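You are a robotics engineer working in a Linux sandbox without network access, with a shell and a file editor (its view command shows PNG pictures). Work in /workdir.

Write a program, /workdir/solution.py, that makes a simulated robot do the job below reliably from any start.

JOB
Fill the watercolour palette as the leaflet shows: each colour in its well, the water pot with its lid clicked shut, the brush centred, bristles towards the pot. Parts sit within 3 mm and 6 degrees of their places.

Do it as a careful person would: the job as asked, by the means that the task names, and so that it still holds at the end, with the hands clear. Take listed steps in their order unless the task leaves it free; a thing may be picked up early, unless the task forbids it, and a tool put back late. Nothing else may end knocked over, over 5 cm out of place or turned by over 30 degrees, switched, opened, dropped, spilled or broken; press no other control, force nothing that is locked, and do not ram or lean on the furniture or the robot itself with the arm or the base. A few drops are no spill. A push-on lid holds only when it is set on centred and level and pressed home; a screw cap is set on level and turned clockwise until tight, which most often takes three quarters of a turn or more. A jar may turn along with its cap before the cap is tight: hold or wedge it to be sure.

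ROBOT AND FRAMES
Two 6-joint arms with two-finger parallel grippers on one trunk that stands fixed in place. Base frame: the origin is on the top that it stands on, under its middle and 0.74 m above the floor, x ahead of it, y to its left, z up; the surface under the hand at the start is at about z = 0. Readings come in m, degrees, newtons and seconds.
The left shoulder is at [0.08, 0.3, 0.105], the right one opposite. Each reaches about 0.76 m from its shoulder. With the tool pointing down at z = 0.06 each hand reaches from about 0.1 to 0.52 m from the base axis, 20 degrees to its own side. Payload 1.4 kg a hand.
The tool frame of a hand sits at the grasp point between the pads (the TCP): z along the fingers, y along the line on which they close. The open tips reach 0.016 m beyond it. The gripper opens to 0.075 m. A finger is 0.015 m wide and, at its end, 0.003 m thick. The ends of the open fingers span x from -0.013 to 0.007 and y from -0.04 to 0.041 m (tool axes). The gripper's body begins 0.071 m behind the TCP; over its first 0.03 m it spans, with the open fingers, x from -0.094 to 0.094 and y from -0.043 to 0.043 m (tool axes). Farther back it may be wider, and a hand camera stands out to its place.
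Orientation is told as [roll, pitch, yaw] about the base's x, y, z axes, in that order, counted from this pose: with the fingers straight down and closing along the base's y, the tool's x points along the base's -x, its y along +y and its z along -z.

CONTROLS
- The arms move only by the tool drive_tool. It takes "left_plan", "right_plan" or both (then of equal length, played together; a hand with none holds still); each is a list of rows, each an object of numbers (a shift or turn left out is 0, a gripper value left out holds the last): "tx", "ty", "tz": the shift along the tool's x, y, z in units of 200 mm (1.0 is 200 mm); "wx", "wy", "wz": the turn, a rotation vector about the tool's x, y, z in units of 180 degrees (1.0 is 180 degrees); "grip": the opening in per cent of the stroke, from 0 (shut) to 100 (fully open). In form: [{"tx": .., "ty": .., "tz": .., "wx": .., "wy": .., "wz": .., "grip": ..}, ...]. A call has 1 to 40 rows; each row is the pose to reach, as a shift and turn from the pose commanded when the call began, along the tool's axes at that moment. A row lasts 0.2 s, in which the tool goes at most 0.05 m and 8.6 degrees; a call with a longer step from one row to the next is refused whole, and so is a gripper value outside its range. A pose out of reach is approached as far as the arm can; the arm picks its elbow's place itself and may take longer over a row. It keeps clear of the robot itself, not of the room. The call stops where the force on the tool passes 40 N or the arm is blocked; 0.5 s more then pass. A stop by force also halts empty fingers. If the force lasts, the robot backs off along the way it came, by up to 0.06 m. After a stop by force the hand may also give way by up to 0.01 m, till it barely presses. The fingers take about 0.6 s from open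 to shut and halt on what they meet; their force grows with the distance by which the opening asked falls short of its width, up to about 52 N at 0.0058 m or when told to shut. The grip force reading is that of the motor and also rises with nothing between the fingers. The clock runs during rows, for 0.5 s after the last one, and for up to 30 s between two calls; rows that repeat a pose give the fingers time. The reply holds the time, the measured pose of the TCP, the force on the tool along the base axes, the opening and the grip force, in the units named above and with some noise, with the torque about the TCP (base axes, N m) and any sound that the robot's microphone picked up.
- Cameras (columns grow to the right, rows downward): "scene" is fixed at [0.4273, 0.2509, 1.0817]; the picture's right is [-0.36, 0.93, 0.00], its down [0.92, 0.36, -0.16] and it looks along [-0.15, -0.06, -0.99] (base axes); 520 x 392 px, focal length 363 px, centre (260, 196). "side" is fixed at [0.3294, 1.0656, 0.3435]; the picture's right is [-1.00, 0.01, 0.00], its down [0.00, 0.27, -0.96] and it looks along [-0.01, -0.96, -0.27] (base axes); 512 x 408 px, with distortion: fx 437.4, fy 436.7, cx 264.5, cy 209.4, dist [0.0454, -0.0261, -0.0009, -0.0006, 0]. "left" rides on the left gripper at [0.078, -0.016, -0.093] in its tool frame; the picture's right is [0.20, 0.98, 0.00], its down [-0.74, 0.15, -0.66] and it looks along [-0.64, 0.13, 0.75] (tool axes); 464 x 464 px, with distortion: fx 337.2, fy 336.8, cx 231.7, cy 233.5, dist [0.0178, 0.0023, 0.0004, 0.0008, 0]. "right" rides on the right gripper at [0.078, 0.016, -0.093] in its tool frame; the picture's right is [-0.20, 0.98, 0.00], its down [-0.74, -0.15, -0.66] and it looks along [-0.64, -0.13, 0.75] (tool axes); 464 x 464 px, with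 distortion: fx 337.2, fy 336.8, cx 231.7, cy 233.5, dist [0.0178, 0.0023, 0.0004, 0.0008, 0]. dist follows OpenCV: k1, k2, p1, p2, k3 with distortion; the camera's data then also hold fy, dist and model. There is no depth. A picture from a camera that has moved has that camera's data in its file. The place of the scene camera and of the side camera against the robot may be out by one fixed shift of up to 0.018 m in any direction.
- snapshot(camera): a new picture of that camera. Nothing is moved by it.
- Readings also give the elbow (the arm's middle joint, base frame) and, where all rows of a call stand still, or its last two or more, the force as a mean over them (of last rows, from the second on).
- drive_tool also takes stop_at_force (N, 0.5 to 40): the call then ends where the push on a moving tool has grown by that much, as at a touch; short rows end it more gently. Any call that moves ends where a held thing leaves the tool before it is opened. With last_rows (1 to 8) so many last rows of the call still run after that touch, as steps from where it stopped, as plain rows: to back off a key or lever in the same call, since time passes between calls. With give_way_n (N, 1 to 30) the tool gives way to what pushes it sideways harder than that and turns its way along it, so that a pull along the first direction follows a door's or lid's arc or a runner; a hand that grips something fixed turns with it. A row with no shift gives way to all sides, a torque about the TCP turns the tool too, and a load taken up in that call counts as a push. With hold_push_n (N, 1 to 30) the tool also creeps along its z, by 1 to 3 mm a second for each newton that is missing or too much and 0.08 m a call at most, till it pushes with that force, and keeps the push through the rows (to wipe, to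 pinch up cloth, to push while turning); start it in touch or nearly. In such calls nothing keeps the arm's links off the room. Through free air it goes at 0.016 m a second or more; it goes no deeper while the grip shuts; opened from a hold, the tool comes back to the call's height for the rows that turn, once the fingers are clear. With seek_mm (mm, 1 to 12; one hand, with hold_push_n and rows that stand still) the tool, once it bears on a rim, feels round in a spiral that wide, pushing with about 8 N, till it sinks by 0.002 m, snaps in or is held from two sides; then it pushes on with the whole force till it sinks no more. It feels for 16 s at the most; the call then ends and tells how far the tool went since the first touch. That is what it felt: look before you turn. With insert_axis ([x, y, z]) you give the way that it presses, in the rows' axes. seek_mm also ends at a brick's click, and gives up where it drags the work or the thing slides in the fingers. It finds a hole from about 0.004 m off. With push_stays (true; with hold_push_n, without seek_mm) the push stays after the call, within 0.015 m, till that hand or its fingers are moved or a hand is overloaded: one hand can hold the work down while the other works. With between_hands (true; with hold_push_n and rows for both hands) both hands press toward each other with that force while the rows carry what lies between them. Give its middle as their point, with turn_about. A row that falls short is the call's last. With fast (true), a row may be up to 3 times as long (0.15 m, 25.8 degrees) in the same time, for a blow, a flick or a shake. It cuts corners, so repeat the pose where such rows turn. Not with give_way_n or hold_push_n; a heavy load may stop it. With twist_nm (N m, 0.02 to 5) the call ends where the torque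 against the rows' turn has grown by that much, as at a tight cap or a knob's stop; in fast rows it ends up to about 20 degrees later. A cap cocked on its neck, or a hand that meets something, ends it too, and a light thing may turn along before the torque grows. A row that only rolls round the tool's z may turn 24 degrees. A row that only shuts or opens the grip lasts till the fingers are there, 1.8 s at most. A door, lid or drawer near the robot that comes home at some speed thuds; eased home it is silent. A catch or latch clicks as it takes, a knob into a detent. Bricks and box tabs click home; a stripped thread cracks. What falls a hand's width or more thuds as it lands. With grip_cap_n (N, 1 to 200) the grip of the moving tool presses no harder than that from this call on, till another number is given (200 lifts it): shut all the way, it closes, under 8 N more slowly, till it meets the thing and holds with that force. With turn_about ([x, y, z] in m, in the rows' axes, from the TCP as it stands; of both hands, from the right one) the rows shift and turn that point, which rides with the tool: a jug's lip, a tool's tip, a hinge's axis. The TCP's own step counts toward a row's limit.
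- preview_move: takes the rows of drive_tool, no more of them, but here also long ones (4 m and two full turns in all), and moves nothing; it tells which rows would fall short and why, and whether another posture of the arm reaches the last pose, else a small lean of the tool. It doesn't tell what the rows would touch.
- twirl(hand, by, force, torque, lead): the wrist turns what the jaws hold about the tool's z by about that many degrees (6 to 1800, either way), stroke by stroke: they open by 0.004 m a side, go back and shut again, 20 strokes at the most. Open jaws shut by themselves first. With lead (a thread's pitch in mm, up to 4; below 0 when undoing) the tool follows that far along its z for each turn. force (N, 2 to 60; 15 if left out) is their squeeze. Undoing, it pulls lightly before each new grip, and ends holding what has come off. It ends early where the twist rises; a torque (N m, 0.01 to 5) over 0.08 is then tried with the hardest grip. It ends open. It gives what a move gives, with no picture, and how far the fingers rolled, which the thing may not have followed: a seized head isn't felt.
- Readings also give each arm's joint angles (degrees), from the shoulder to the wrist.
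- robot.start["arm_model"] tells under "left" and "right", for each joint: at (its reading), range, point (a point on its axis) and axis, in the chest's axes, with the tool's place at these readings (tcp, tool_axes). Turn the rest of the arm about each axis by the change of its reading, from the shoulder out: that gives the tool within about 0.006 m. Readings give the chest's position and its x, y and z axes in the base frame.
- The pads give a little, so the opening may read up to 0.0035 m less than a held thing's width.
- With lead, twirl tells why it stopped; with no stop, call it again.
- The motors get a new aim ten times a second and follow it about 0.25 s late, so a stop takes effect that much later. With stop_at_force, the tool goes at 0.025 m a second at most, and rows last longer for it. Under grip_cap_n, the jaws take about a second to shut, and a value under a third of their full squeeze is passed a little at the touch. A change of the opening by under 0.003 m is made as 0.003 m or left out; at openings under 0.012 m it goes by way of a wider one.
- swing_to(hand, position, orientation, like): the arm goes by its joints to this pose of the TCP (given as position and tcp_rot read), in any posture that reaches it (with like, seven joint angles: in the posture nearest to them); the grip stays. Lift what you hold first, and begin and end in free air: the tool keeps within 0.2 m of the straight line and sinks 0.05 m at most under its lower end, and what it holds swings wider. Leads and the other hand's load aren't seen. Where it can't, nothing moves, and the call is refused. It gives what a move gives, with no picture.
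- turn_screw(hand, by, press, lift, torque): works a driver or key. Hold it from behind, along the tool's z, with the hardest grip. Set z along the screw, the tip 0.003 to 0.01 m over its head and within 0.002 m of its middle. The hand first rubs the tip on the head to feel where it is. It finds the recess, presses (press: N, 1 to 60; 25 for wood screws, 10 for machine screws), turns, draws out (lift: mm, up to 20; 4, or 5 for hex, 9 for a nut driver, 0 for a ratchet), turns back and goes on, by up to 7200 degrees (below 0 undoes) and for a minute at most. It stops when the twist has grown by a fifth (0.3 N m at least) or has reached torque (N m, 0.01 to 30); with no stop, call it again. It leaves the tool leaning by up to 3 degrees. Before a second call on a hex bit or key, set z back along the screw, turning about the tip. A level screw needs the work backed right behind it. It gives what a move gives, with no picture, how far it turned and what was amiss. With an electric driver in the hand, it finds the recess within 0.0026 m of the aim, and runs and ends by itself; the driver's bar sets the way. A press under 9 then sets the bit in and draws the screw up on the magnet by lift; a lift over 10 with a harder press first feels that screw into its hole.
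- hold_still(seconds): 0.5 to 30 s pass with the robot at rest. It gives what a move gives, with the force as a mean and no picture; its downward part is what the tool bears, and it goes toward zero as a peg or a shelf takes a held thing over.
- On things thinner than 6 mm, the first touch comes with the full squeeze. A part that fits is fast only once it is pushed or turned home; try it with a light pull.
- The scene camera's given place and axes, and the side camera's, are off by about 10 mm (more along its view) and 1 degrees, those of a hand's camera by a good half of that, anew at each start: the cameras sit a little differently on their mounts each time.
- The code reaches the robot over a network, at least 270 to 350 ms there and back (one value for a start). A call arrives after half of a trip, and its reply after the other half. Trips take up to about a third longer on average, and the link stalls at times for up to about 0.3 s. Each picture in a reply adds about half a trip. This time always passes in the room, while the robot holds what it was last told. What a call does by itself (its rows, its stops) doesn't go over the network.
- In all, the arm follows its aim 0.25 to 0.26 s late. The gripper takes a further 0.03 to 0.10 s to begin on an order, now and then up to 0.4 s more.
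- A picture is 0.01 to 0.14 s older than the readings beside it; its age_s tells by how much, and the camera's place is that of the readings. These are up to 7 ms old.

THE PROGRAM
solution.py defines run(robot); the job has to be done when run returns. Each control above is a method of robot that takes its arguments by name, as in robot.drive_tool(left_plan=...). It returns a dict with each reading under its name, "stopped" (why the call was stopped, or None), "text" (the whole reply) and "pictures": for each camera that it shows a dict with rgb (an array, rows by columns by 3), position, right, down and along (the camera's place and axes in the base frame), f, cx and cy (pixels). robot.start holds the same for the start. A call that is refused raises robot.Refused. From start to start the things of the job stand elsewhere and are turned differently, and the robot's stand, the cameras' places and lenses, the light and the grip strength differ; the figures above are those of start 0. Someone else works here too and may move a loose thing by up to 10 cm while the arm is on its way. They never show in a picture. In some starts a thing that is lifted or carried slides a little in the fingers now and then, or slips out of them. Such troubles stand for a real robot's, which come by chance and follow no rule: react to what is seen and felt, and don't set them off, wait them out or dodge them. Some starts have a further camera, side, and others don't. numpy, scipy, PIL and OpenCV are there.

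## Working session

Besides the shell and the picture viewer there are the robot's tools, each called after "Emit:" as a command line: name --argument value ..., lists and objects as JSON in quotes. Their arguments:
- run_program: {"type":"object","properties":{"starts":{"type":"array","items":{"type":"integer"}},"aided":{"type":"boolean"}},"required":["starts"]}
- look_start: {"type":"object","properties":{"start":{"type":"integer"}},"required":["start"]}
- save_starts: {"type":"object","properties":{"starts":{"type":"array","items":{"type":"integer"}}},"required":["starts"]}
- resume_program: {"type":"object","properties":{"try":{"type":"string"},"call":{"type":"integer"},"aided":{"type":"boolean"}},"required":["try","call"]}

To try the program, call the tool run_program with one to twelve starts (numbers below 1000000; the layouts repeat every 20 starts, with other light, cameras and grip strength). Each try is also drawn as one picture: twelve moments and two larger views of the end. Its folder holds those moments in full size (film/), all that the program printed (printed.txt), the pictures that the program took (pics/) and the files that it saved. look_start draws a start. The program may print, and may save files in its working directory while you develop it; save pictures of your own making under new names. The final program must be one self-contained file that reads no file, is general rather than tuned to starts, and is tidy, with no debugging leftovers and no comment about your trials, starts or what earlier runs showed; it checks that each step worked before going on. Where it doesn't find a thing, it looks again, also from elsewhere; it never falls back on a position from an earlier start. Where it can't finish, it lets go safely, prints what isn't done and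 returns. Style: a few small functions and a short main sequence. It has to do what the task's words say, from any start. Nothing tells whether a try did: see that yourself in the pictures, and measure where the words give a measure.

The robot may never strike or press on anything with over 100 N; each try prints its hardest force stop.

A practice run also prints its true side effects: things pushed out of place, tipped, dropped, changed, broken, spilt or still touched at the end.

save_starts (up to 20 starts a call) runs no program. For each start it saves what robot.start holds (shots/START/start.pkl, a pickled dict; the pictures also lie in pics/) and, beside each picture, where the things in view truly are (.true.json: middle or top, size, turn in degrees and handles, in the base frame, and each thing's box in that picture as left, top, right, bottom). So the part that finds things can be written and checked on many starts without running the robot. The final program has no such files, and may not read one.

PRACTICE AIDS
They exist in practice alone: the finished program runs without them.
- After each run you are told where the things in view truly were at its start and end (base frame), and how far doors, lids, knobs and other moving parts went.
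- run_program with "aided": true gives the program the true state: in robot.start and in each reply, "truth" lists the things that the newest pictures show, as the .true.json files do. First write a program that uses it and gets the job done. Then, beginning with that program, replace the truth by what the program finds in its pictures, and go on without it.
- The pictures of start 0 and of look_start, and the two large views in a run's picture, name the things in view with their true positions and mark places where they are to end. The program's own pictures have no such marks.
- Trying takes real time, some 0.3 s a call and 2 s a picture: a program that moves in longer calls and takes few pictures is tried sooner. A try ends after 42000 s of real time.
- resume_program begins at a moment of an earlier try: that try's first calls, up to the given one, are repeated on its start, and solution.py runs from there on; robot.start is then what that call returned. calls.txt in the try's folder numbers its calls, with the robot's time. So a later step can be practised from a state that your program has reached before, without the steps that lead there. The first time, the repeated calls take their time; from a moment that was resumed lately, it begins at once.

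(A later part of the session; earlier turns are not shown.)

View /workdir/tmp/s1.png

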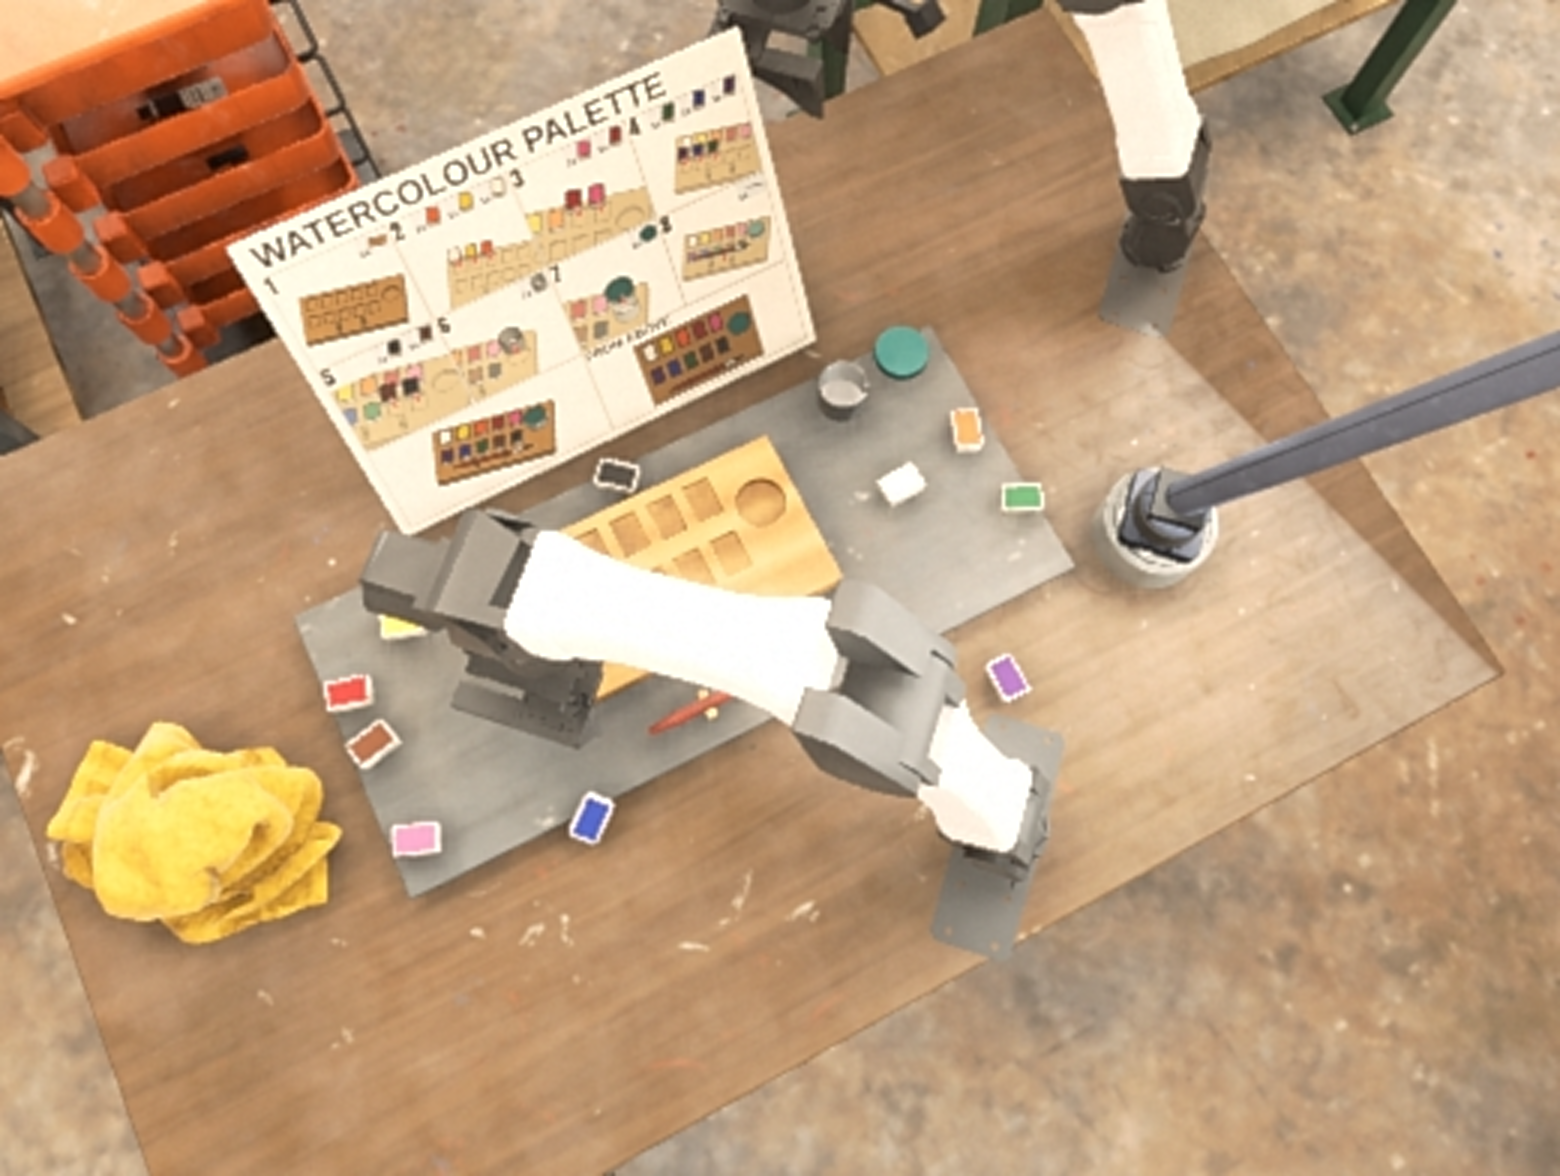

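View /workdir/tmp/m0.png

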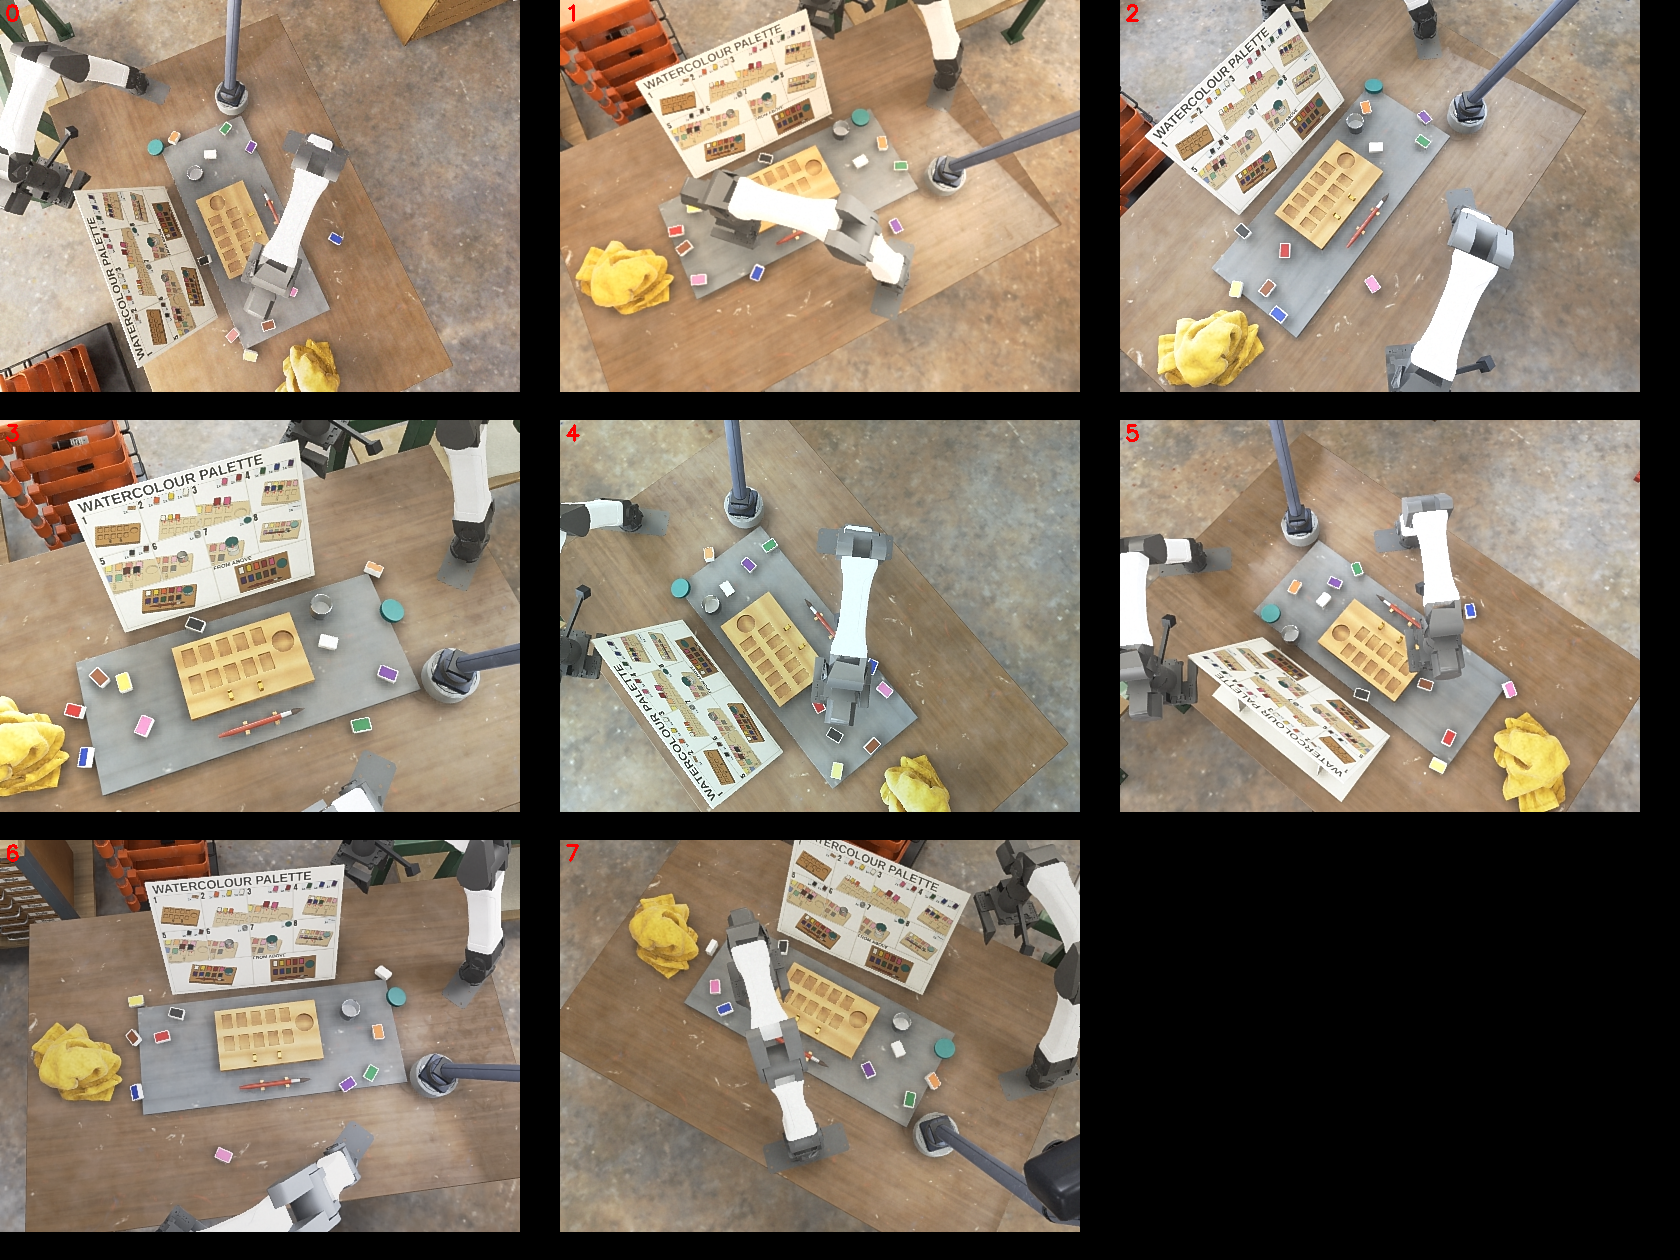

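View /workdir/tmp/m1.png

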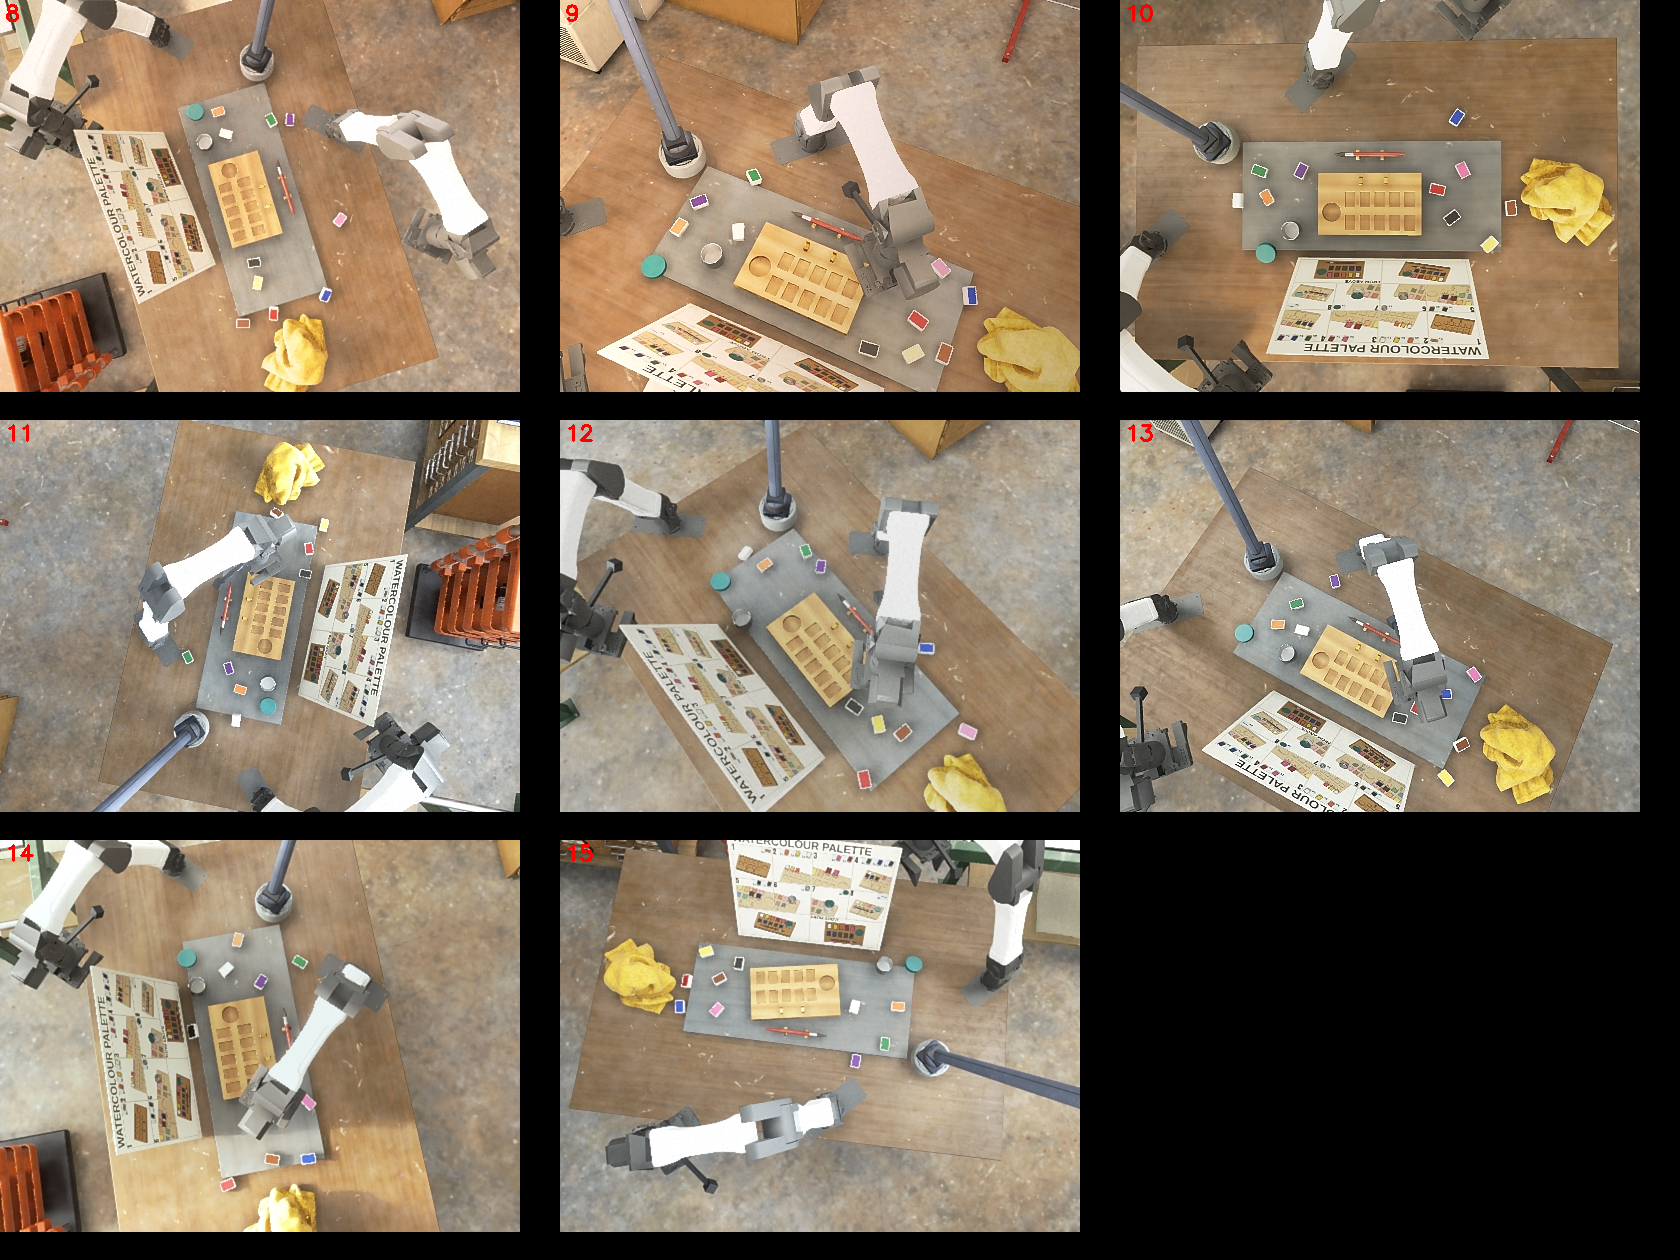

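```bash
cd /workdir; cat > truthlib.py <<'E'
import json,glob,pickle,numpy as np
def truth(s):
    T={}
    for f in sorted(glob.glob(f'/workdir/shots/{s}/pics/*.true.json')):
        for t in json.load(open(f))['things']: T[t['name']]=t
    return T
def start(s): return pickle.load(open(f'/workdir/shots/{s}/start.pkl','rb'))
E
python3 -c "
from truthlib import *
names=set()
for s in range(20):
    T=truth(s); d=start(s)
    print('---',s,d['left_position'],d['left_tcp_rot'],d['right_position'],d['right_tcp_rot'])
    print('; '.join(f\"{n.replace(' watercolour pan','').replace('watercolour ','')} {int(t['centre'][0]*1000)},{int(t['centre'][1]*1000)},{int(t['centre'][2]*1000)} y{t['yaw']:.0f}\"+(f\" T{t['tilt']}\" if t['tilt'] else '') for n,t in sorted(T.items())))
    for n,t in T.items(): names.add((n,tuple(t['size'])))
print(sorted(names))
"
```

```text
--- 0 [0.3984, 0.2967, 0.1169] [-0.3, 0.8, 0.1] [0.395, -0.2962, 0.124] [0.3, 2.4, -0.1]
beech palette 375,163,28 y-135; black 492,111,15 y41 T28; blue 296,445,7 y171; brown 594,346,16 y-143; green 100,19,16 y74; orange 182,-119,12 y88 T15; pink 482,372,16 y-8; purple 127,113,16 y-97; red 655,264,13 y-114 T18; steel water pot 266,-10,27 y131; teal pot lid 230,-161,11 y155 T11; wash brush 288,247,22 y-135 T9; board 361,177,9 y-135; palette leaflet 548,-10,133 y-135; white 192,6,16 y26; yellow 689,328,11 y3 T14
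--- 1 [0.3977, 0.2959, 0.1124] [-0.4, 1.1, 0.0] [0.3987, -0.2963, 0.1186] [0.4, 1.7, 0.0]
beech palette 393,166,28 y-135; black 473,100,16 y94; blue 392,393,14 y-3 T22; brown 587,391,16 y147; green 119,7,16 y-69; orange 185,-42,16 y-156; pink 523,454,16 y114; purple 89,169,7 y45; red 624,357,16 y-60; steel water pot 304,-39,27 y-120; teal pot lid 263,-100,15 y-137; wash brush 307,251,22 y-135 T9; board 379,180,9 y-135; palette leaflet 560,-9,133 y-134; white 227,28,16 y139; yellow 604,285,16 y119
--- 2 [0.2103, 0.6226, 0.1116] [1.2, 0.0, 0.2] [0.3976, -0.2961, 0.1198] [0.4, 1.9, -0.1]
beech palette 388,172,28 y-135; black 611,240,16 y-138; blue 536,451,16 y44; brown 559,387,16 y136; green 130,63,16 y-136; orange 266,-58,16 y-174; pink 312,412,7 y26; purple 114,-6,16 y29; red 511,303,16 y-6; steel water pot 301,-9,27 y-135; teal pot lid 236,-125,13 y114 T16; wash brush 301,256,22 y-135 T9; palette leaflet 539,-22,133 y-136; white 256,62,16 y83; yellow 632,379,16 y-17
--- 3 [0.2292, 0.6144, 0.1117] [1.0, -0.4, 0.3] [0.3976, -0.2963, 0.1206] [0.4, 1.8, 0.1]
beech palette 375,163,28 y-135; black 501,129,16 y96; blue 556,454,12 y-155 T31; brown 617,313,16 y-105; green 117,164,7 y-53; orange 223,-157,11 y-90 T25; pink 487,354,16 y-173; purple 110,49,16 y-86; red 625,390,12 y103 T14; steel water pot 286,-18,27 y-135; teal pot lid 152,-83,12 y153 T15; wash brush 288,247,22 y-135 T9; palette leaflet 548,-10,133 y-135; white 242,41,16 y-78; yellow 568,299,16 y-132
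--- 4 [0.3975, 0.2962, 0.1139] [-0.3, 1.2, 0.0] [0.3988, -0.2969, 0.1206] [0.4, 1.4, 0.3]
beech palette 362,126,28 y-136; black 556,298,16 y156; blue 381,371,16 y74; brown 571,391,16 y50; green 96,79,16 y-138; orange 135,-75,12 y-72 T18; pink 433,409,16 y145; purple 153,32,16 y-36; red 489,251,16 y124; steel water pot 272,-45,27 y63; teal pot lid 234,-134,13 y7 T16; wash brush 288,247,22 y-135 T9; board 361,177,9 y-135; palette leaflet 529,-38,133 y-135; white 223,-13,16 y130; yellow 638,313,16 y86
--- 5 [0.3927, 0.2965, 0.1164] [-0.3, 2.2, 0.1] [0.3989, -0.2995, 0.1199] [0.3, 1.6, -0.1]
beech palette 375,163,28 y-135; black 487,120,16 y157; blue 298,428,7 y-89; brown 482,281,16 y154; green 146,143,16 y-76; orange 178,-28,16 y-122; pink 518,488,13 y107 T18; purple 179,80,16 y148; red 618,318,16 y57; steel water pot 314,-45,27 y44; teal pot lid 244,-97,15 y156; wash brush 288,247,22 y-135 T9; board 361,177,9 y-135; palette leaflet 518,-40,133 y-134; white 223,46,16 y-135; yellow 678,283,11 y-33 T27
--- 6 [0.1896, 0.6305, 0.1078] [1.4, -0.1, 0.2] [0.3987, -0.2966, 0.1171] [0.3, 1.7, -0.1]
beech palette 375,163,28 y-135; black 590,258,16 y-66; blue 538,467,12 y-128 T32; brown 635,370,13 y-99 T19; green 122,86,16 y6; orange 166,-11,16 y-135; pink 282,452,7 y105; purple 151,142,16 y161; red 579,326,16 y-36; steel water pot 254,-11,27 y151; teal pot lid 181,-118,12 y-108 T13; wash brush 288,247,22 y-135 T9; palette leaflet 552,9,133 y-136; white 243,-153,12 y-101 T15; yellow 696,295,7 y-41
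--- 7 [0.3981, 0.2964, 0.1163] [-0.3, 0.9, 0.0] [0.3949, -0.2967, 0.1228] [0.3, 2.4, 0.0]
beech palette 375,166,28 y-136; black 571,214,16 y68; blue 449,401,16 y7; brown 626,393,12 y-2 T90; green 97,29,16 y-120; orange 125,-40,15 y-67 T26; pink 514,411,16 y78; purple 195,102,16 y97; red 471,287,16 y-136; steel water pot 282,-12,27 y-136; teal pot lid 193,-96,15 y-78; wash brush 291,253,22 y-136 T9; board 361,181,9 y-136; palette leaflet 558,-5,133 y-133; white 224,15,16 y-86; yellow 655,300,16 y-76
--- 8 [0.1965, 0.6282, 0.116] [1.3, -0.2, 0.2] [0.3941, -0.2987, 0.1242] [0.4, 2.4, 0.1]
beech palette 375,163,28 y-135; black 524,272,16 y37; blue 508,496,13 y99 T18; brown 692,326,7 y29; green 133,119,16 y145; orange 185,-30,16 y-133; pink 297,435,7 y80; purple 104,167,7 y116; red 625,390,12 y114 T17; steel water pot 286,-18,27 y-135; teal pot lid 217,-90,15 y-36; wash brush 288,247,22 y-135 T9; palette leaflet 522,-47,133 y-130; white 233,21,16 y13; yellow 570,308,16 y106
--- 9 [0.3983, 0.2958, 0.1118] [-0.4, 0.8, 0.0] [0.3987, -0.2965, 0.1187] [0.4, 1.7, 0.1]
beech palette 375,163,28 y-135; black 556,228,16 y-38; blue 533,463,15 y76 T28; brown 617,361,16 y-136; green 110,137,12 y-87 T16; orange 173,-52,16 y-138; pink 460,433,16 y106; purple 129,4,16 y3; red 541,342,16 y120; steel water pot 267,-1,27 y-37; teal pot lid 240,-124,15 y97; wash brush 288,247,22 y-135 T9; board 361,177,9 y-135; palette leaflet 555,10,133 y-134; white 230,64,16 y-105; yellow 595,304,16 y-176
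--- 10 [0.1943, 0.6288, 0.1102] [1.3, 0.2, 0.2] [0.399, -0.2963, 0.1175] [0.4, 1.6, -0.1]
beech palette 375,163,28 y-135; black 539,280,16 y-8; blue 376,462,7 y11; brown 624,398,7 y50; green 124,27,16 y114; orange 184,-6,16 y-105; pink 476,380,16 y70; purple 198,100,16 y-162; red 466,303,16 y122; steel water pot 286,-18,27 y-135; teal pot lid 278,-105,13 y72 T18; wash brush 288,247,22 y-135 T9; palette leaflet 560,21,133 y-135; white 136,-65,12 y-135 T30; yellow 648,298,16 y178
--- 11 [0.3981, 0.2963, 0.1119] [-0.3, 0.9, 0.1] [0.3986, -0.2969, 0.1188] [0.3, 1.7, -0.1]
beech palette 375,163,28 y-135; black 558,200,16 y46; blue 447,320,16 y-99; brown 594,414,12 y16 T18; green 105,189,7 y-7; orange 187,15,16 y-142; pink 395,349,16 y9; purple 194,89,16 y-15; red 613,261,16 y-27; steel water pot 269,-16,27 y-166; teal pot lid 230,-74,15 y-135; wash brush 288,247,22 y-135 T9; board 361,177,9 y-135; palette leaflet 544,-26,133 y-137; white 124,-55,13 y141 T19; yellow 701,299,7 y-48
--- 12 [0.3988, 0.2965, 0.1145] [-0.4, 0.7, 0.1] [0.3955, -0.2962, 0.1216] [0.4, 2.3, 0.0]
beech palette 375,163,28 y-135; black 507,254,16 y-30; blue 343,417,7 y-178; brown 552,368,16 y-135; green 113,91,16 y-65; orange 166,-11,16 y-135; pink 531,516,7 y160; purple 155,135,16 y-91; red 660,289,16 y108; steel water pot 327,-40,27 y-131; teal pot lid 225,-117,15 y163; wash brush 288,247,22 y-135 T9; board 361,177,9 y-135; palette leaflet 552,-19,133 y-133; white 134,-70,12 y65 T30; yellow 540,312,16 y-73
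--- 13 [0.3996, 0.2963, 0.1082] [-0.3, 0.6, 0.1] [0.3982, -0.2961, 0.1192] [0.3, 1.7, -0.8]
beech palette 375,163,28 y-135; black 529,240,16 y150; blue 505,372,16 y-16; brown 639,373,12 y-173 T16; green 149,59,16 y2; orange 192,-5,16 y-19; pink 479,465,16 y107; purple 113,179,7 y-92; red 515,293,16 y-135; steel water pot 281,2,27 y136; teal pot lid 187,-100,15 y-83; wash brush 288,247,22 y-135 T9; board 361,177,9 y-135; palette leaflet 575,24,133 y-134; white 227,54,16 y148; yellow 703,308,7 y114
--- 14 [0.3979, 0.296, 0.1045] [-0.5, 0.9, 0.0] [0.4, -0.2964, 0.12] [0.4, 0.8, 0.0]
beech palette 375,163,28 y-135; black 415,25,11 y-44 T27; blue 515,460,16 y-138; brown 569,385,16 y24; green 97,152,7 y-178; orange 143,-20,16 y-69; pink 397,380,16 y-9; purple 203,98,16 y-86; red hand wheel 349,361,-179 y-45 T90; red 687,329,7 y-123; steel water pot 311,-33,27 y19; teal pot lid 262,-105,15 y165; wash brush 288,247,22 y-135 T9; board 361,177,9 y-135; white 228,1,16 y-100; yellow 490,316,16 y-167
--- 15 [0.1894, 0.6306, 0.1097] [1.2, -0.3, 0.2] [0.3989, -0.2963, 0.1177] [0.4, 1.7, 0.0]
beech palette 383,179,28 y-125; black 552,254,16 y-135; blue 556,464,7 y-121; brown 550,326,16 y-9; green 109,73,16 y-135; orange 169,-25,16 y-43; pink 481,385,16 y-168; purple 123,166,7 y40; red 605,404,11 y45 T24; steel water pot 286,-68,27 y-17; teal pot lid 238,-145,11 y-157 T12; wash brush 289,249,22 y-135 T9; palette leaflet 550,-15,133 y-135; white 245,72,16 y37; yellow 640,308,16 y-20
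--- 16 [0.3979, 0.2965, 0.1086] [-0.3, 1.0, 0.1] [0.3987, -0.2959, 0.1191] [0.5, 1.6, 0.2]
beech palette 391,162,28 y-135; black 546,233,16 y-47; blue 475,379,16 y-19; brown 584,402,16 y-79; green 141,55,16 y-21; orange 185,-60,16 y-163; pink 440,338,16 y-165; purple 171,142,16 y71; red 510,311,16 y-135; steel water pot 301,-46,27 y-136; teal pot lid 257,-105,15 y80; wash brush 304,246,22 y-135 T9; board 376,176,9 y-135; palette leaflet 554,-8,133 y-133; white 219,20,16 y67; yellow 613,278,16 y-62
--- 17 [0.3967, 0.2962, 0.1166] [-0.4, 1.3, 0.0] [0.3989, -0.2966, 0.1189] [0.3, 1.7, -0.1]
beech palette 320,194,28 y38; black 354,53,16 y85; blue 233,494,7 y-121; brown 552,412,16 y-107; green 125,183,16 y49; orange 182,66,16 y-148; pink 373,446,16 y29; purple 75,171,12 y-146 T17; red 619,301,13 y-131 T20; steel water pot 253,-3,27 y-153; teal pot lid 152,-70,15 y46 T21; wash brush 253,282,22 y-135 T9; board 325,212,9 y-135; palette leaflet 516,18,133 y-134; white 190,-124,11 y-72 T25; yellow 514,366,16 y-177
--- 18 [0.3984, 0.2962, 0.1122] [-0.4, 0.8, -0.1] [0.3985, -0.2963, 0.1188] [0.3, 1.6, 0.0]
beech palette 375,163,28 y-135; black 592,226,16 y174; blue 475,438,16 y137; brown 617,360,16 y-136; green 103,135,7 y-38; orange 128,-56,13 y-35 T20; pink 308,489,7 y-172; purple 117,69,16 y-138; red 508,325,16 y145; steel water pot 289,5,27 y102; teal pot lid 198,-120,14 y54 T19; wash brush 288,247,22 y-135 T9; board 361,177,9 y-135; palette leaflet 548,-10,133 y-135; white 204,25,16 y-52; yellow 534,371,16 y50
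--- 19 [0.2069, 0.6235, 0.1103] [1.2, 0.2, 0.3] [0.3987, -0.2991, 0.1187] [0.2, 1.6, 0.0]
beech palette 375,163,28 y-135; black 563,207,16 y27; blue 369,461,7 y-37; brown 693,299,12 y77 T19; green 114,179,7 y117; orange 143,-20,16 y75; pink 500,563,7 y-46; purple 134,88,16 y-102; red 569,363,16 y112; steel water pot 286,-18,27 y-135; teal pot lid 207,-86,15 y176; wash brush 288,247,22 y-135 T9; palette leaflet 515,-51,133 y-133; white 223,46,16 y-135; yellow 505,300,16 y-57
[('beech palette', (0.25, 0.15, 0.037)), ('black watercolour pan', (0.024, 0.036, 0.014)), ('blue watercolour pan', (0.024, 0.036, 0.014)), ('brown watercolour pan', (0.024, 0.036, 0.014)), ('green watercolour pan', (0.024, 0.036, 0.014)), ('orange watercolour pan', (0.024, 0.036, 0.014)), ('pink watercolour pan', (0.024, 0.036, 0.014)), ('purple watercolour pan', (0.024, 0.036, 0.014)), ('red hand wheel', (0.054, 0.054, 0.024)), ('red watercolour pan', (0.024, 0.036, 0.014)), ('steel water pot', (0.044, 0.044, 0.036)), ('teal pot lid', (0.05, 0.05, 0.012)), ('wash brush', (0.173, 0.012, 0.012)), ('watercolour board', (0.64, 0.27, 0.019)), ('watercolour palette leaflet', (0.42, 0.193, 0.265)), ('white watercolour pan', (0.024, 0.036, 0.014)), ('yellow watercolour pan', (0.024, 0.036, 0.014))]
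```

```bash
cd /workdir; ls . runs; python3 -c "
import pickle,cv2,numpy as np
ims=[]
for s in (16,17,18,19):
    d=pickle.load(open(f'shots/{s}/start.pkl','rb'))
    ims.append(cv2.resize(d['pictures']['scene']['rgb'][:,:,::-1],None,fx=1.6,fy=1.6,interpolation=cv2.INTER_CUBIC))
cv2.imwrite('tmp/a.png',np.vstack([np.hstack(ims[:2]),np.hstack(ims[2:])]))
"
```

```text
.:
pics
runs
shots
start0
tmp
truthlib.py

runs:
002_start1
```

View /workdir/tmp/a.png

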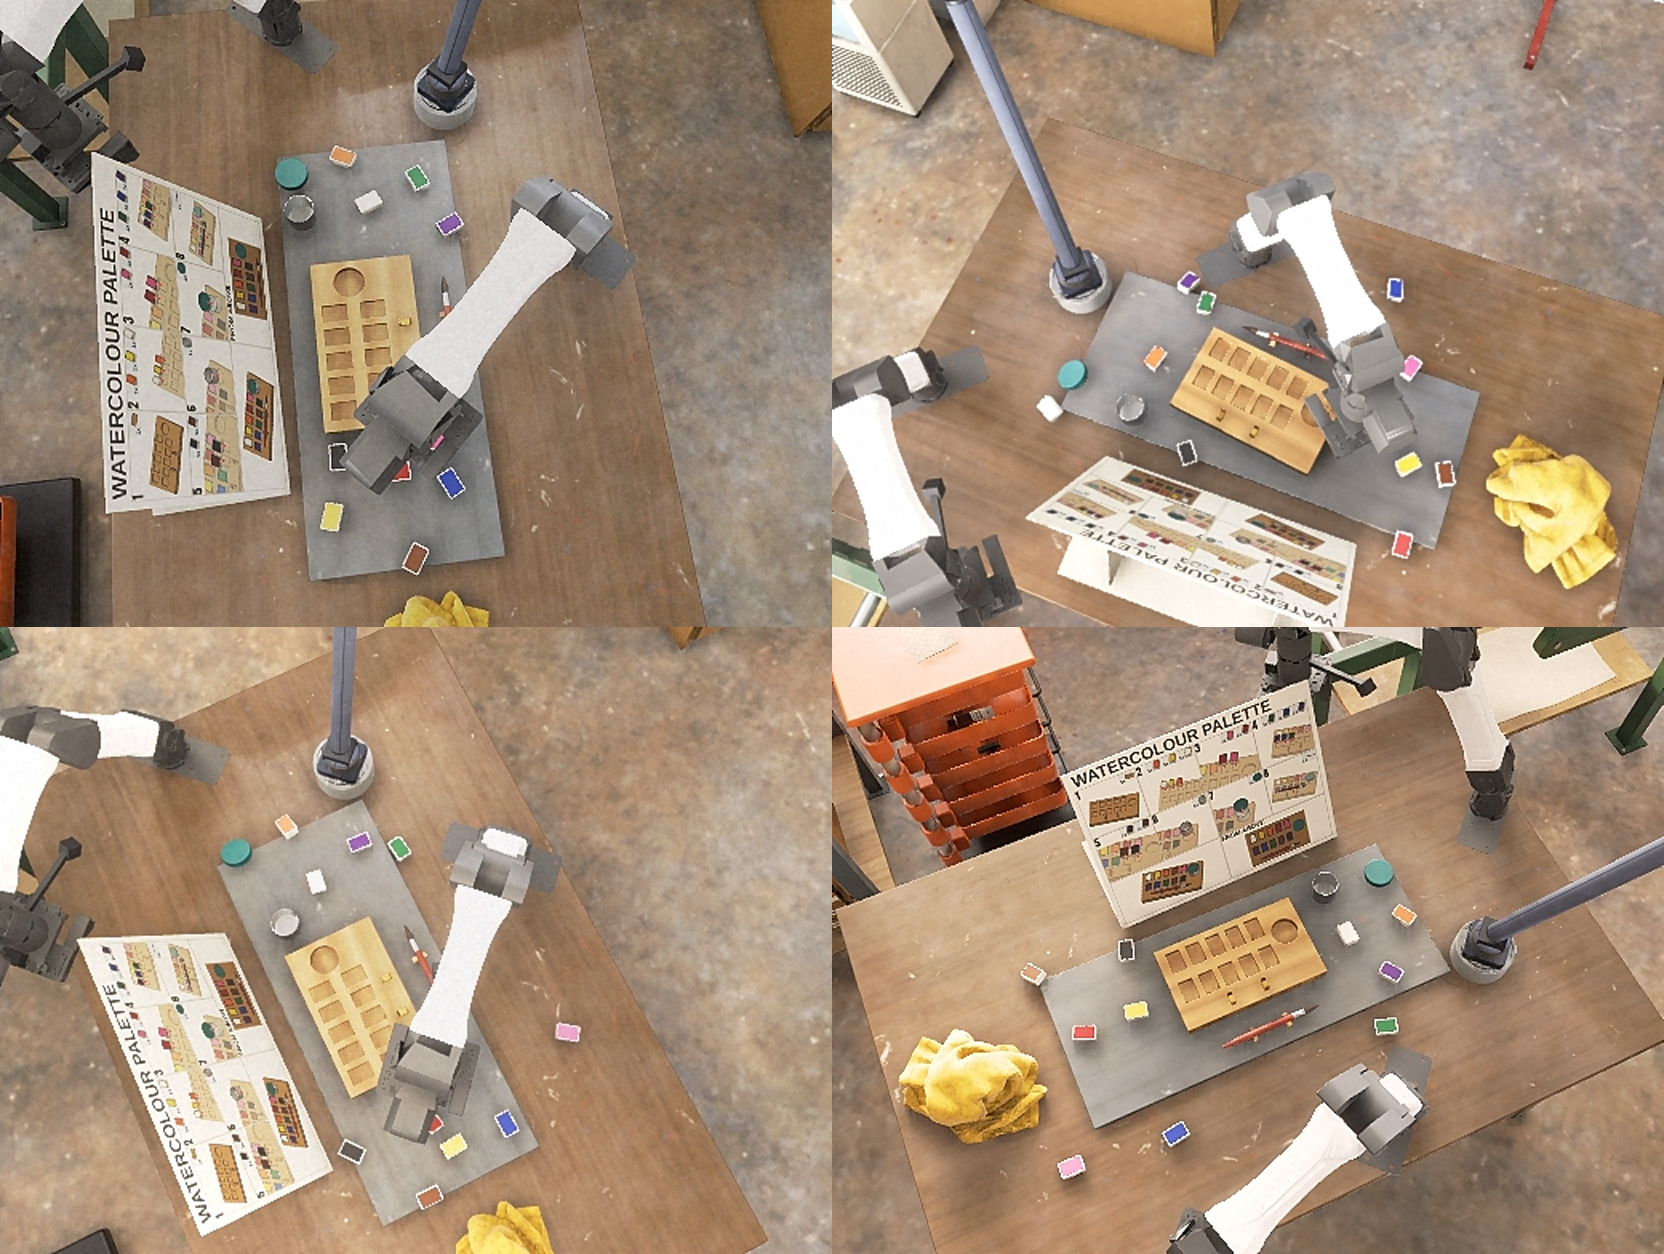

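```bash
cd /workdir; cat > kin.py <<'E'
import numpy as np, cv2
def rot(v): return cv2.Rodrigues(np.asarray(v,float).reshape(3,1))[0]
def rotvec(R):
    from scipy.spatial.transform import Rotation
    return Rotation.from_matrix(R).as_rotvec()
def pose(R=np.eye(3),p=(0,0,0)):
    T=np.eye(4);T[:3,:3]=R;T[:3,3]=p;return T
DOWN=np.diag([-1.,1,-1])
def rpy(a):
    a=np.radians(a); return rot([0,0,a[2]])@rot([0,a[1],0])@rot([a[0],0,0])@DOWN
J=[0,1,3,4,5,6]
class Kin:
    def __init__(s,st,h):
        m=st['arm_model'][h]; c=np.array(st['chest position'])
        s.q0=np.radians(np.array(m['at'])[J]); s.lim=np.radians(np.array(m['range'])[J])
        s.p=np.array(m['point'])[J]+c; s.a=np.array(m['axis'])[J]; s.a/=np.linalg.norm(s.a,axis=1)[:,None]
        U,_,V=np.linalg.svd(np.array(m['tool_axes']).T)
        s.T0=pose(U@V,np.array(m['tcp'])+c)
    def fk(s,q,jac=False):
        T=np.eye(4);P=[];A=[]
        for p,a,d in zip(s.p,s.a,q-s.q0):
            P.append(T[:3,:3]@p+T[:3,3]);A.append(T[:3,:3]@a)
            R=rot(a*d);T=T@pose(R,p-R@p)
        T=T@s.T0
        if not jac: return T
        P=np.array(P);A=np.array(A)
        return T,np.vstack([np.cross(A,T[:3,3]-P).T,A.T]),P
    def ik(s,T,q,margin=0.03):
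        q=q.copy()
        for i in range(60):
            F,Jm,_=s.fk(q,True)
            e=np.r_[T[:3,3]-F[:3,3],0.2*rotvec(T[:3,:3]@F[:3,:3].T)]
            if np.linalg.norm(e)<1e-5: break
            Jm[3:]*=0.2
            dq=np.linalg.solve(Jm.T@Jm+1e-5*np.eye(6),Jm.T@e)
            q=np.clip(q+dq*min(1,0.4/np.abs(dq).max()),s.lim[:,0]+margin,s.lim[:,1]-margin)
        return q,np.linalg.norm(e)
E
python3 -c "
from kin import *; from truthlib import *
np.set_printoptions(precision=1,suppress=True,linewidth=150)
k=Kin(start(0),'left')
print(k.fk(k.q0).round(4)); print(rpy(start(0)['left_tcp_rot']).round(4))
for s in (2,6,13):
    d=start(s); print(d['left_joint angles'],k.fk(np.radians(np.array(d['left_joint angles'])[J]))[:3,3]*1000,d['left_position'])
for z in (0.015,0.06,0.12,0.2):
  print('z',z)
  for r in (0.1,0.12,0.15,0.2,0.25,0.3,0.35,0.4,0.45,0.5,0.55,0.6,0.65,0.7):
    ok=[]
    for lean in range(-40,75,5):
        T=pose(rpy([0,-lean,0]),[0.06+r,0.3,z]); q,e=k.ik(T,k.q0)
        if e<1e-4: ok.append((lean,np.degrees(q[1:4])))
    print(' r',r,'lean',(ok[0][0],ok[-1][0]) if ok else None, min(ok,key=lambda a:abs(a[0]))[1] if ok else '')
"
```

```text
[[-1.  -0.  -0.   0.4]
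 [-0.   1.  -0.   0.3]
 [ 0.  -0.  -1.   0.1]
 [ 0.   0.   0.   1. ]]
[[-1. -0. -0.]
 [-0.  1. -0.]
 [ 0. -0. -1.]]
[-58.6, 22.3, 0.0, 80.9, 75.8, 90.6, -58.4] [210.8 622.3 111.5] [0.2103, 0.6226, 0.1116]
[-62.0, 21.3, 0.0, 83.1, 74.3, 90.6, -61.8] [189.9 630.6 107.9] [0.1896, 0.6305, 0.1078]
[0.4, 25.6, 0.0, 77.1, 77.9, 89.7, 0.5] [399.9 296.4 107.9] [0.3996, 0.2963, 0.1082]
z 0.015
 r 0.1 lean (-40, 35) [-25.1 149.5  55.7]
 r 0.12 lean (-40, 40) [-19.5 146.3  53.2]
 r 0.15 lean (-40, 45) [-11.8 140.9  50.9]
 r 0.2 lean (-40, 50) [ -0.3 130.8  49.4]
 r 0.25 lean (-35, 55) [ 10.2 119.3  50.5]
 r 0.3 lean (-25, 65) [ 20.2 106.3  53.5]
 r 0.35 lean (-20, 70) [30.5 91.2 58.4]
 r 0.4 lean (-10, 70) [41.8 72.6 65.6]
 r 0.45 lean (0, 70) [57.1 45.  77.8]
 r 0.5 lean (10, 70) [60.8 37.1 72.1]
 r 0.55 lean (20, 70) [65.5 28.9 65.7]
 r 0.6 lean (35, 70) [58.8 46.  40.2]
 r 0.65 lean (45, 70) [64.8 39.4 30.9]
 r 0.7 lean (55, 70) [76.9 21.4 26.7]
z 0.06
 r 0.1 lean (-40, 40) [-28.4 140.6  67.8]
 r 0.12 lean (-40, 45) [-23.1 137.7  65.4]
 r 0.15 lean (-40, 50) [-15.7 132.9  62.7]
 r 0.2 lean (-30, 65) [ -4.1 123.5  60.6]
 r 0.25 lean (-25, 65) [  6.7 112.5  60.9]
 r 0.3 lean (-20, 70) [17.2 99.6 63.2]
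 r 0.35 lean (-10, 70) [28.1 84.2 67.7]
 r 0.4 lean (-5, 70) [40.6 64.4 75.1]
 r 0.45 lean (5, 70) [50.  47.3 77.7]
 r 0.5 lean (15, 70) [53.1 41.5 70.4]
 r 0.55 lean (25, 70) [56.5 36.9 61.7]
 r 0.6 lean (35, 70) [60.8 31.9 52.3]
 r 0.65 lean (45, 70) [68.8 21.  45.2]
 r 0.7 lean (60, 70) [66.2 36.  17.8]
z 0.12
 r 0.1 lean (-10, 50) [-28.8 127.1  81.7]
 r 0.12 lean (-15, 55) [-24.1 124.6  79.5]
 r 0.15 lean (-15, 60) [-17.2 120.3  77. ]
 r 0.2 lean (-15, 70) [ -6.1 111.5  74.6]
 r 0.25 lean (-10, 70) [  4.7 100.8  74.5]
 r 0.3 lean (-5, 70) [15.8 87.7 76.5]
 r 0.35 lean (0, 70) [27.7 71.2 81.1]
 r 0.4 lean (5, 70) [35.8 57.9 81.3]
 r 0.45 lean (10, 70) [46.5 39.4 84.1]
 r 0.5 lean (20, 70) [49.8 34.1 76.1]
 r 0.55 lean (30, 70) [52.9 30.9 66.2]
 r 0.6 lean (40, 70) [56.7 27.9 55.3]
 r 0.65 lean (50, 70) [64.3 18.9 46.8]
 r 0.7 lean (65, 70) [60.5 37.2 17.3]
z 0.2
 r 0.1 lean (30, 65) [-49.7 115.7  84. ]
 r 0.12 lean (20, 70) [-37.2 111.1  86.1]
 r 0.15 lean (15, 70) [-27.  106.6  85.4]
 r 0.2 lean (10, 70) [-12.5  97.4  85.1]
 r 0.25 lean (10, 70) [-2.  88.3 83.6]
 r 0.3 lean (10, 70) [ 9.1 76.5 84.4]
 r 0.35 lean (15, 70) [16.  68.2 80.9]
 r 0.4 lean (20, 70) [23.4 58.6 78. ]
 r 0.45 lean (25, 70) [32.  46.5 76.5]
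 r 0.5 lean (30, 70) [45.2 25.  79.7]
 r 0.55 lean (40, 70) [45.6 29.  65.4]
 r 0.6 lean (50, 70) [47.5 31.8 50.8]
 r 0.65 lean (60, 70) [52.2 30.3 37.5]
 r 0.7 lean None 
```

```bash
cd /workdir; cat > x_common.py <<'E'
import pickle
LOG=[]
def log(tag,r,**kw):
    d={k:v for k,v in r.items() if k!='text'}; d['tag']=tag; d.update(kw); LOG.append(d)
def dump(): pickle.dump(LOG,open('log.pkl','wb'))
def to_rpy(R):
    from scipy.spatial.transform import Rotation
    return Rotation.from_matrix(R@DOWN.T).as_euler('xyz',degrees=True)
def row(A,B,grip=None):
    D=np.linalg.inv(A)@B; w=rotvec(D[:3,:3])/np.pi; t=D[:3,3]/0.2
    r=dict(tx=t[0],ty=t[1],tz=t[2],wx=w[0],wy=w[1],wz=w[2])
    if grip is not None: r['grip']=grip
    return {k:float(v) for k,v in r.items()}
def interp(A,B,f):
    return pose(A[:3,:3]@rot(f*rotvec(A[:3,:3].T@B[:3,:3])),A[:3,3]+f*(B[:3,3]-A[:3,3]))
def rows(A,B,step=0.03,ang=7,grip=None):
    n=int(max(1,np.ceil(np.linalg.norm(B[:3,3]-A[:3,3])/step),np.ceil(np.degrees(np.linalg.norm(rotvec(A[:3,:3].T@B[:3,:3])))/ang)))
    return [row(A,interp(A,B,(i+1)/n),grip) for i in range(n)]
def meas(r,h='left'): return pose(rpy(r[h+'_tcp_rot']),r[h+'_position'])
E
cat > x1.py <<'E'
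def run(robot):
    st=robot.start
    print([a for a in dir(robot) if not a.startswith('_')])
    r=robot.preview_move(left_plan=[dict(tz=-0.2)]); print('PREVIEW',r['text'])
    r=robot.preview_move(left_plan=[dict(tx=-2.0)]); print('PREVIEW2',r['text'])
    r=robot.drive_tool(left_plan=[dict(tz=0.0)]); print('DRIVE',r['text'],list(r['pictures']),list(r)); log('zero',r)
    C=pose(DOWN,[0.4,0.3,0.12])
    def go(p,a,tag,grip=None,cams=('left',)):
        nonlocal C
        B=pose(rpy(a),p); r=robot.drive_tool(left_plan=rows(C,B,grip=grip)); C=B
        print(tag,p,a,r['left_position'],r['left_tcp_rot'],r['left_joint angles'],r['stopped'])
        for c in cams:
            r=robot.snapshot(camera=c); log(tag,r,cmd=B)
    go([0.36,0.24,0.17],[0,-25,-45],'leaflet1')
    go([0.42,0.12,0.15],[0,-35,-45],'leaflet2',cams=('left','side','scene'))
    go([0.40,0.14,0.10],[0,0,-45],'pal1')
    go([0.38,0.16,0.07],[0,0,-45],'pal2')
    go([0.33,0.11,0.07],[0,0,-45],'pal3')
    go([0.29,0.02,0.09],[0,0,-45],'pot')
    go([0.26,-0.09,0.08],[0,-15,-55],'lid')
    go([0.20,0.0,0.06],[0,0,-55],'white')
    go([0.25,0.2,0.10],[0,0,-45],'up',cams=())
    go([0.30,0.24,0.08],[0,0,-45],'brush')
    go([0.35,0.3,0.12],[0,0,0],'up',cams=('left','side'))
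    for g in (60,32,0): go([0.35,0.3,0.12],[0,0,0],'g%d'%g,grip=g)
    r=robot.swing_to(hand='left',position=[0.3,0.4,0.12],orientation=[0,0,90]); print('SWING',r['text'])
    for c in ('left','side','scene'): log('yaw90',robot.snapshot(camera=c))
    dump()
E
cat kin.py x_common.py x1.py > solution.py
```

```text
(no output)
```

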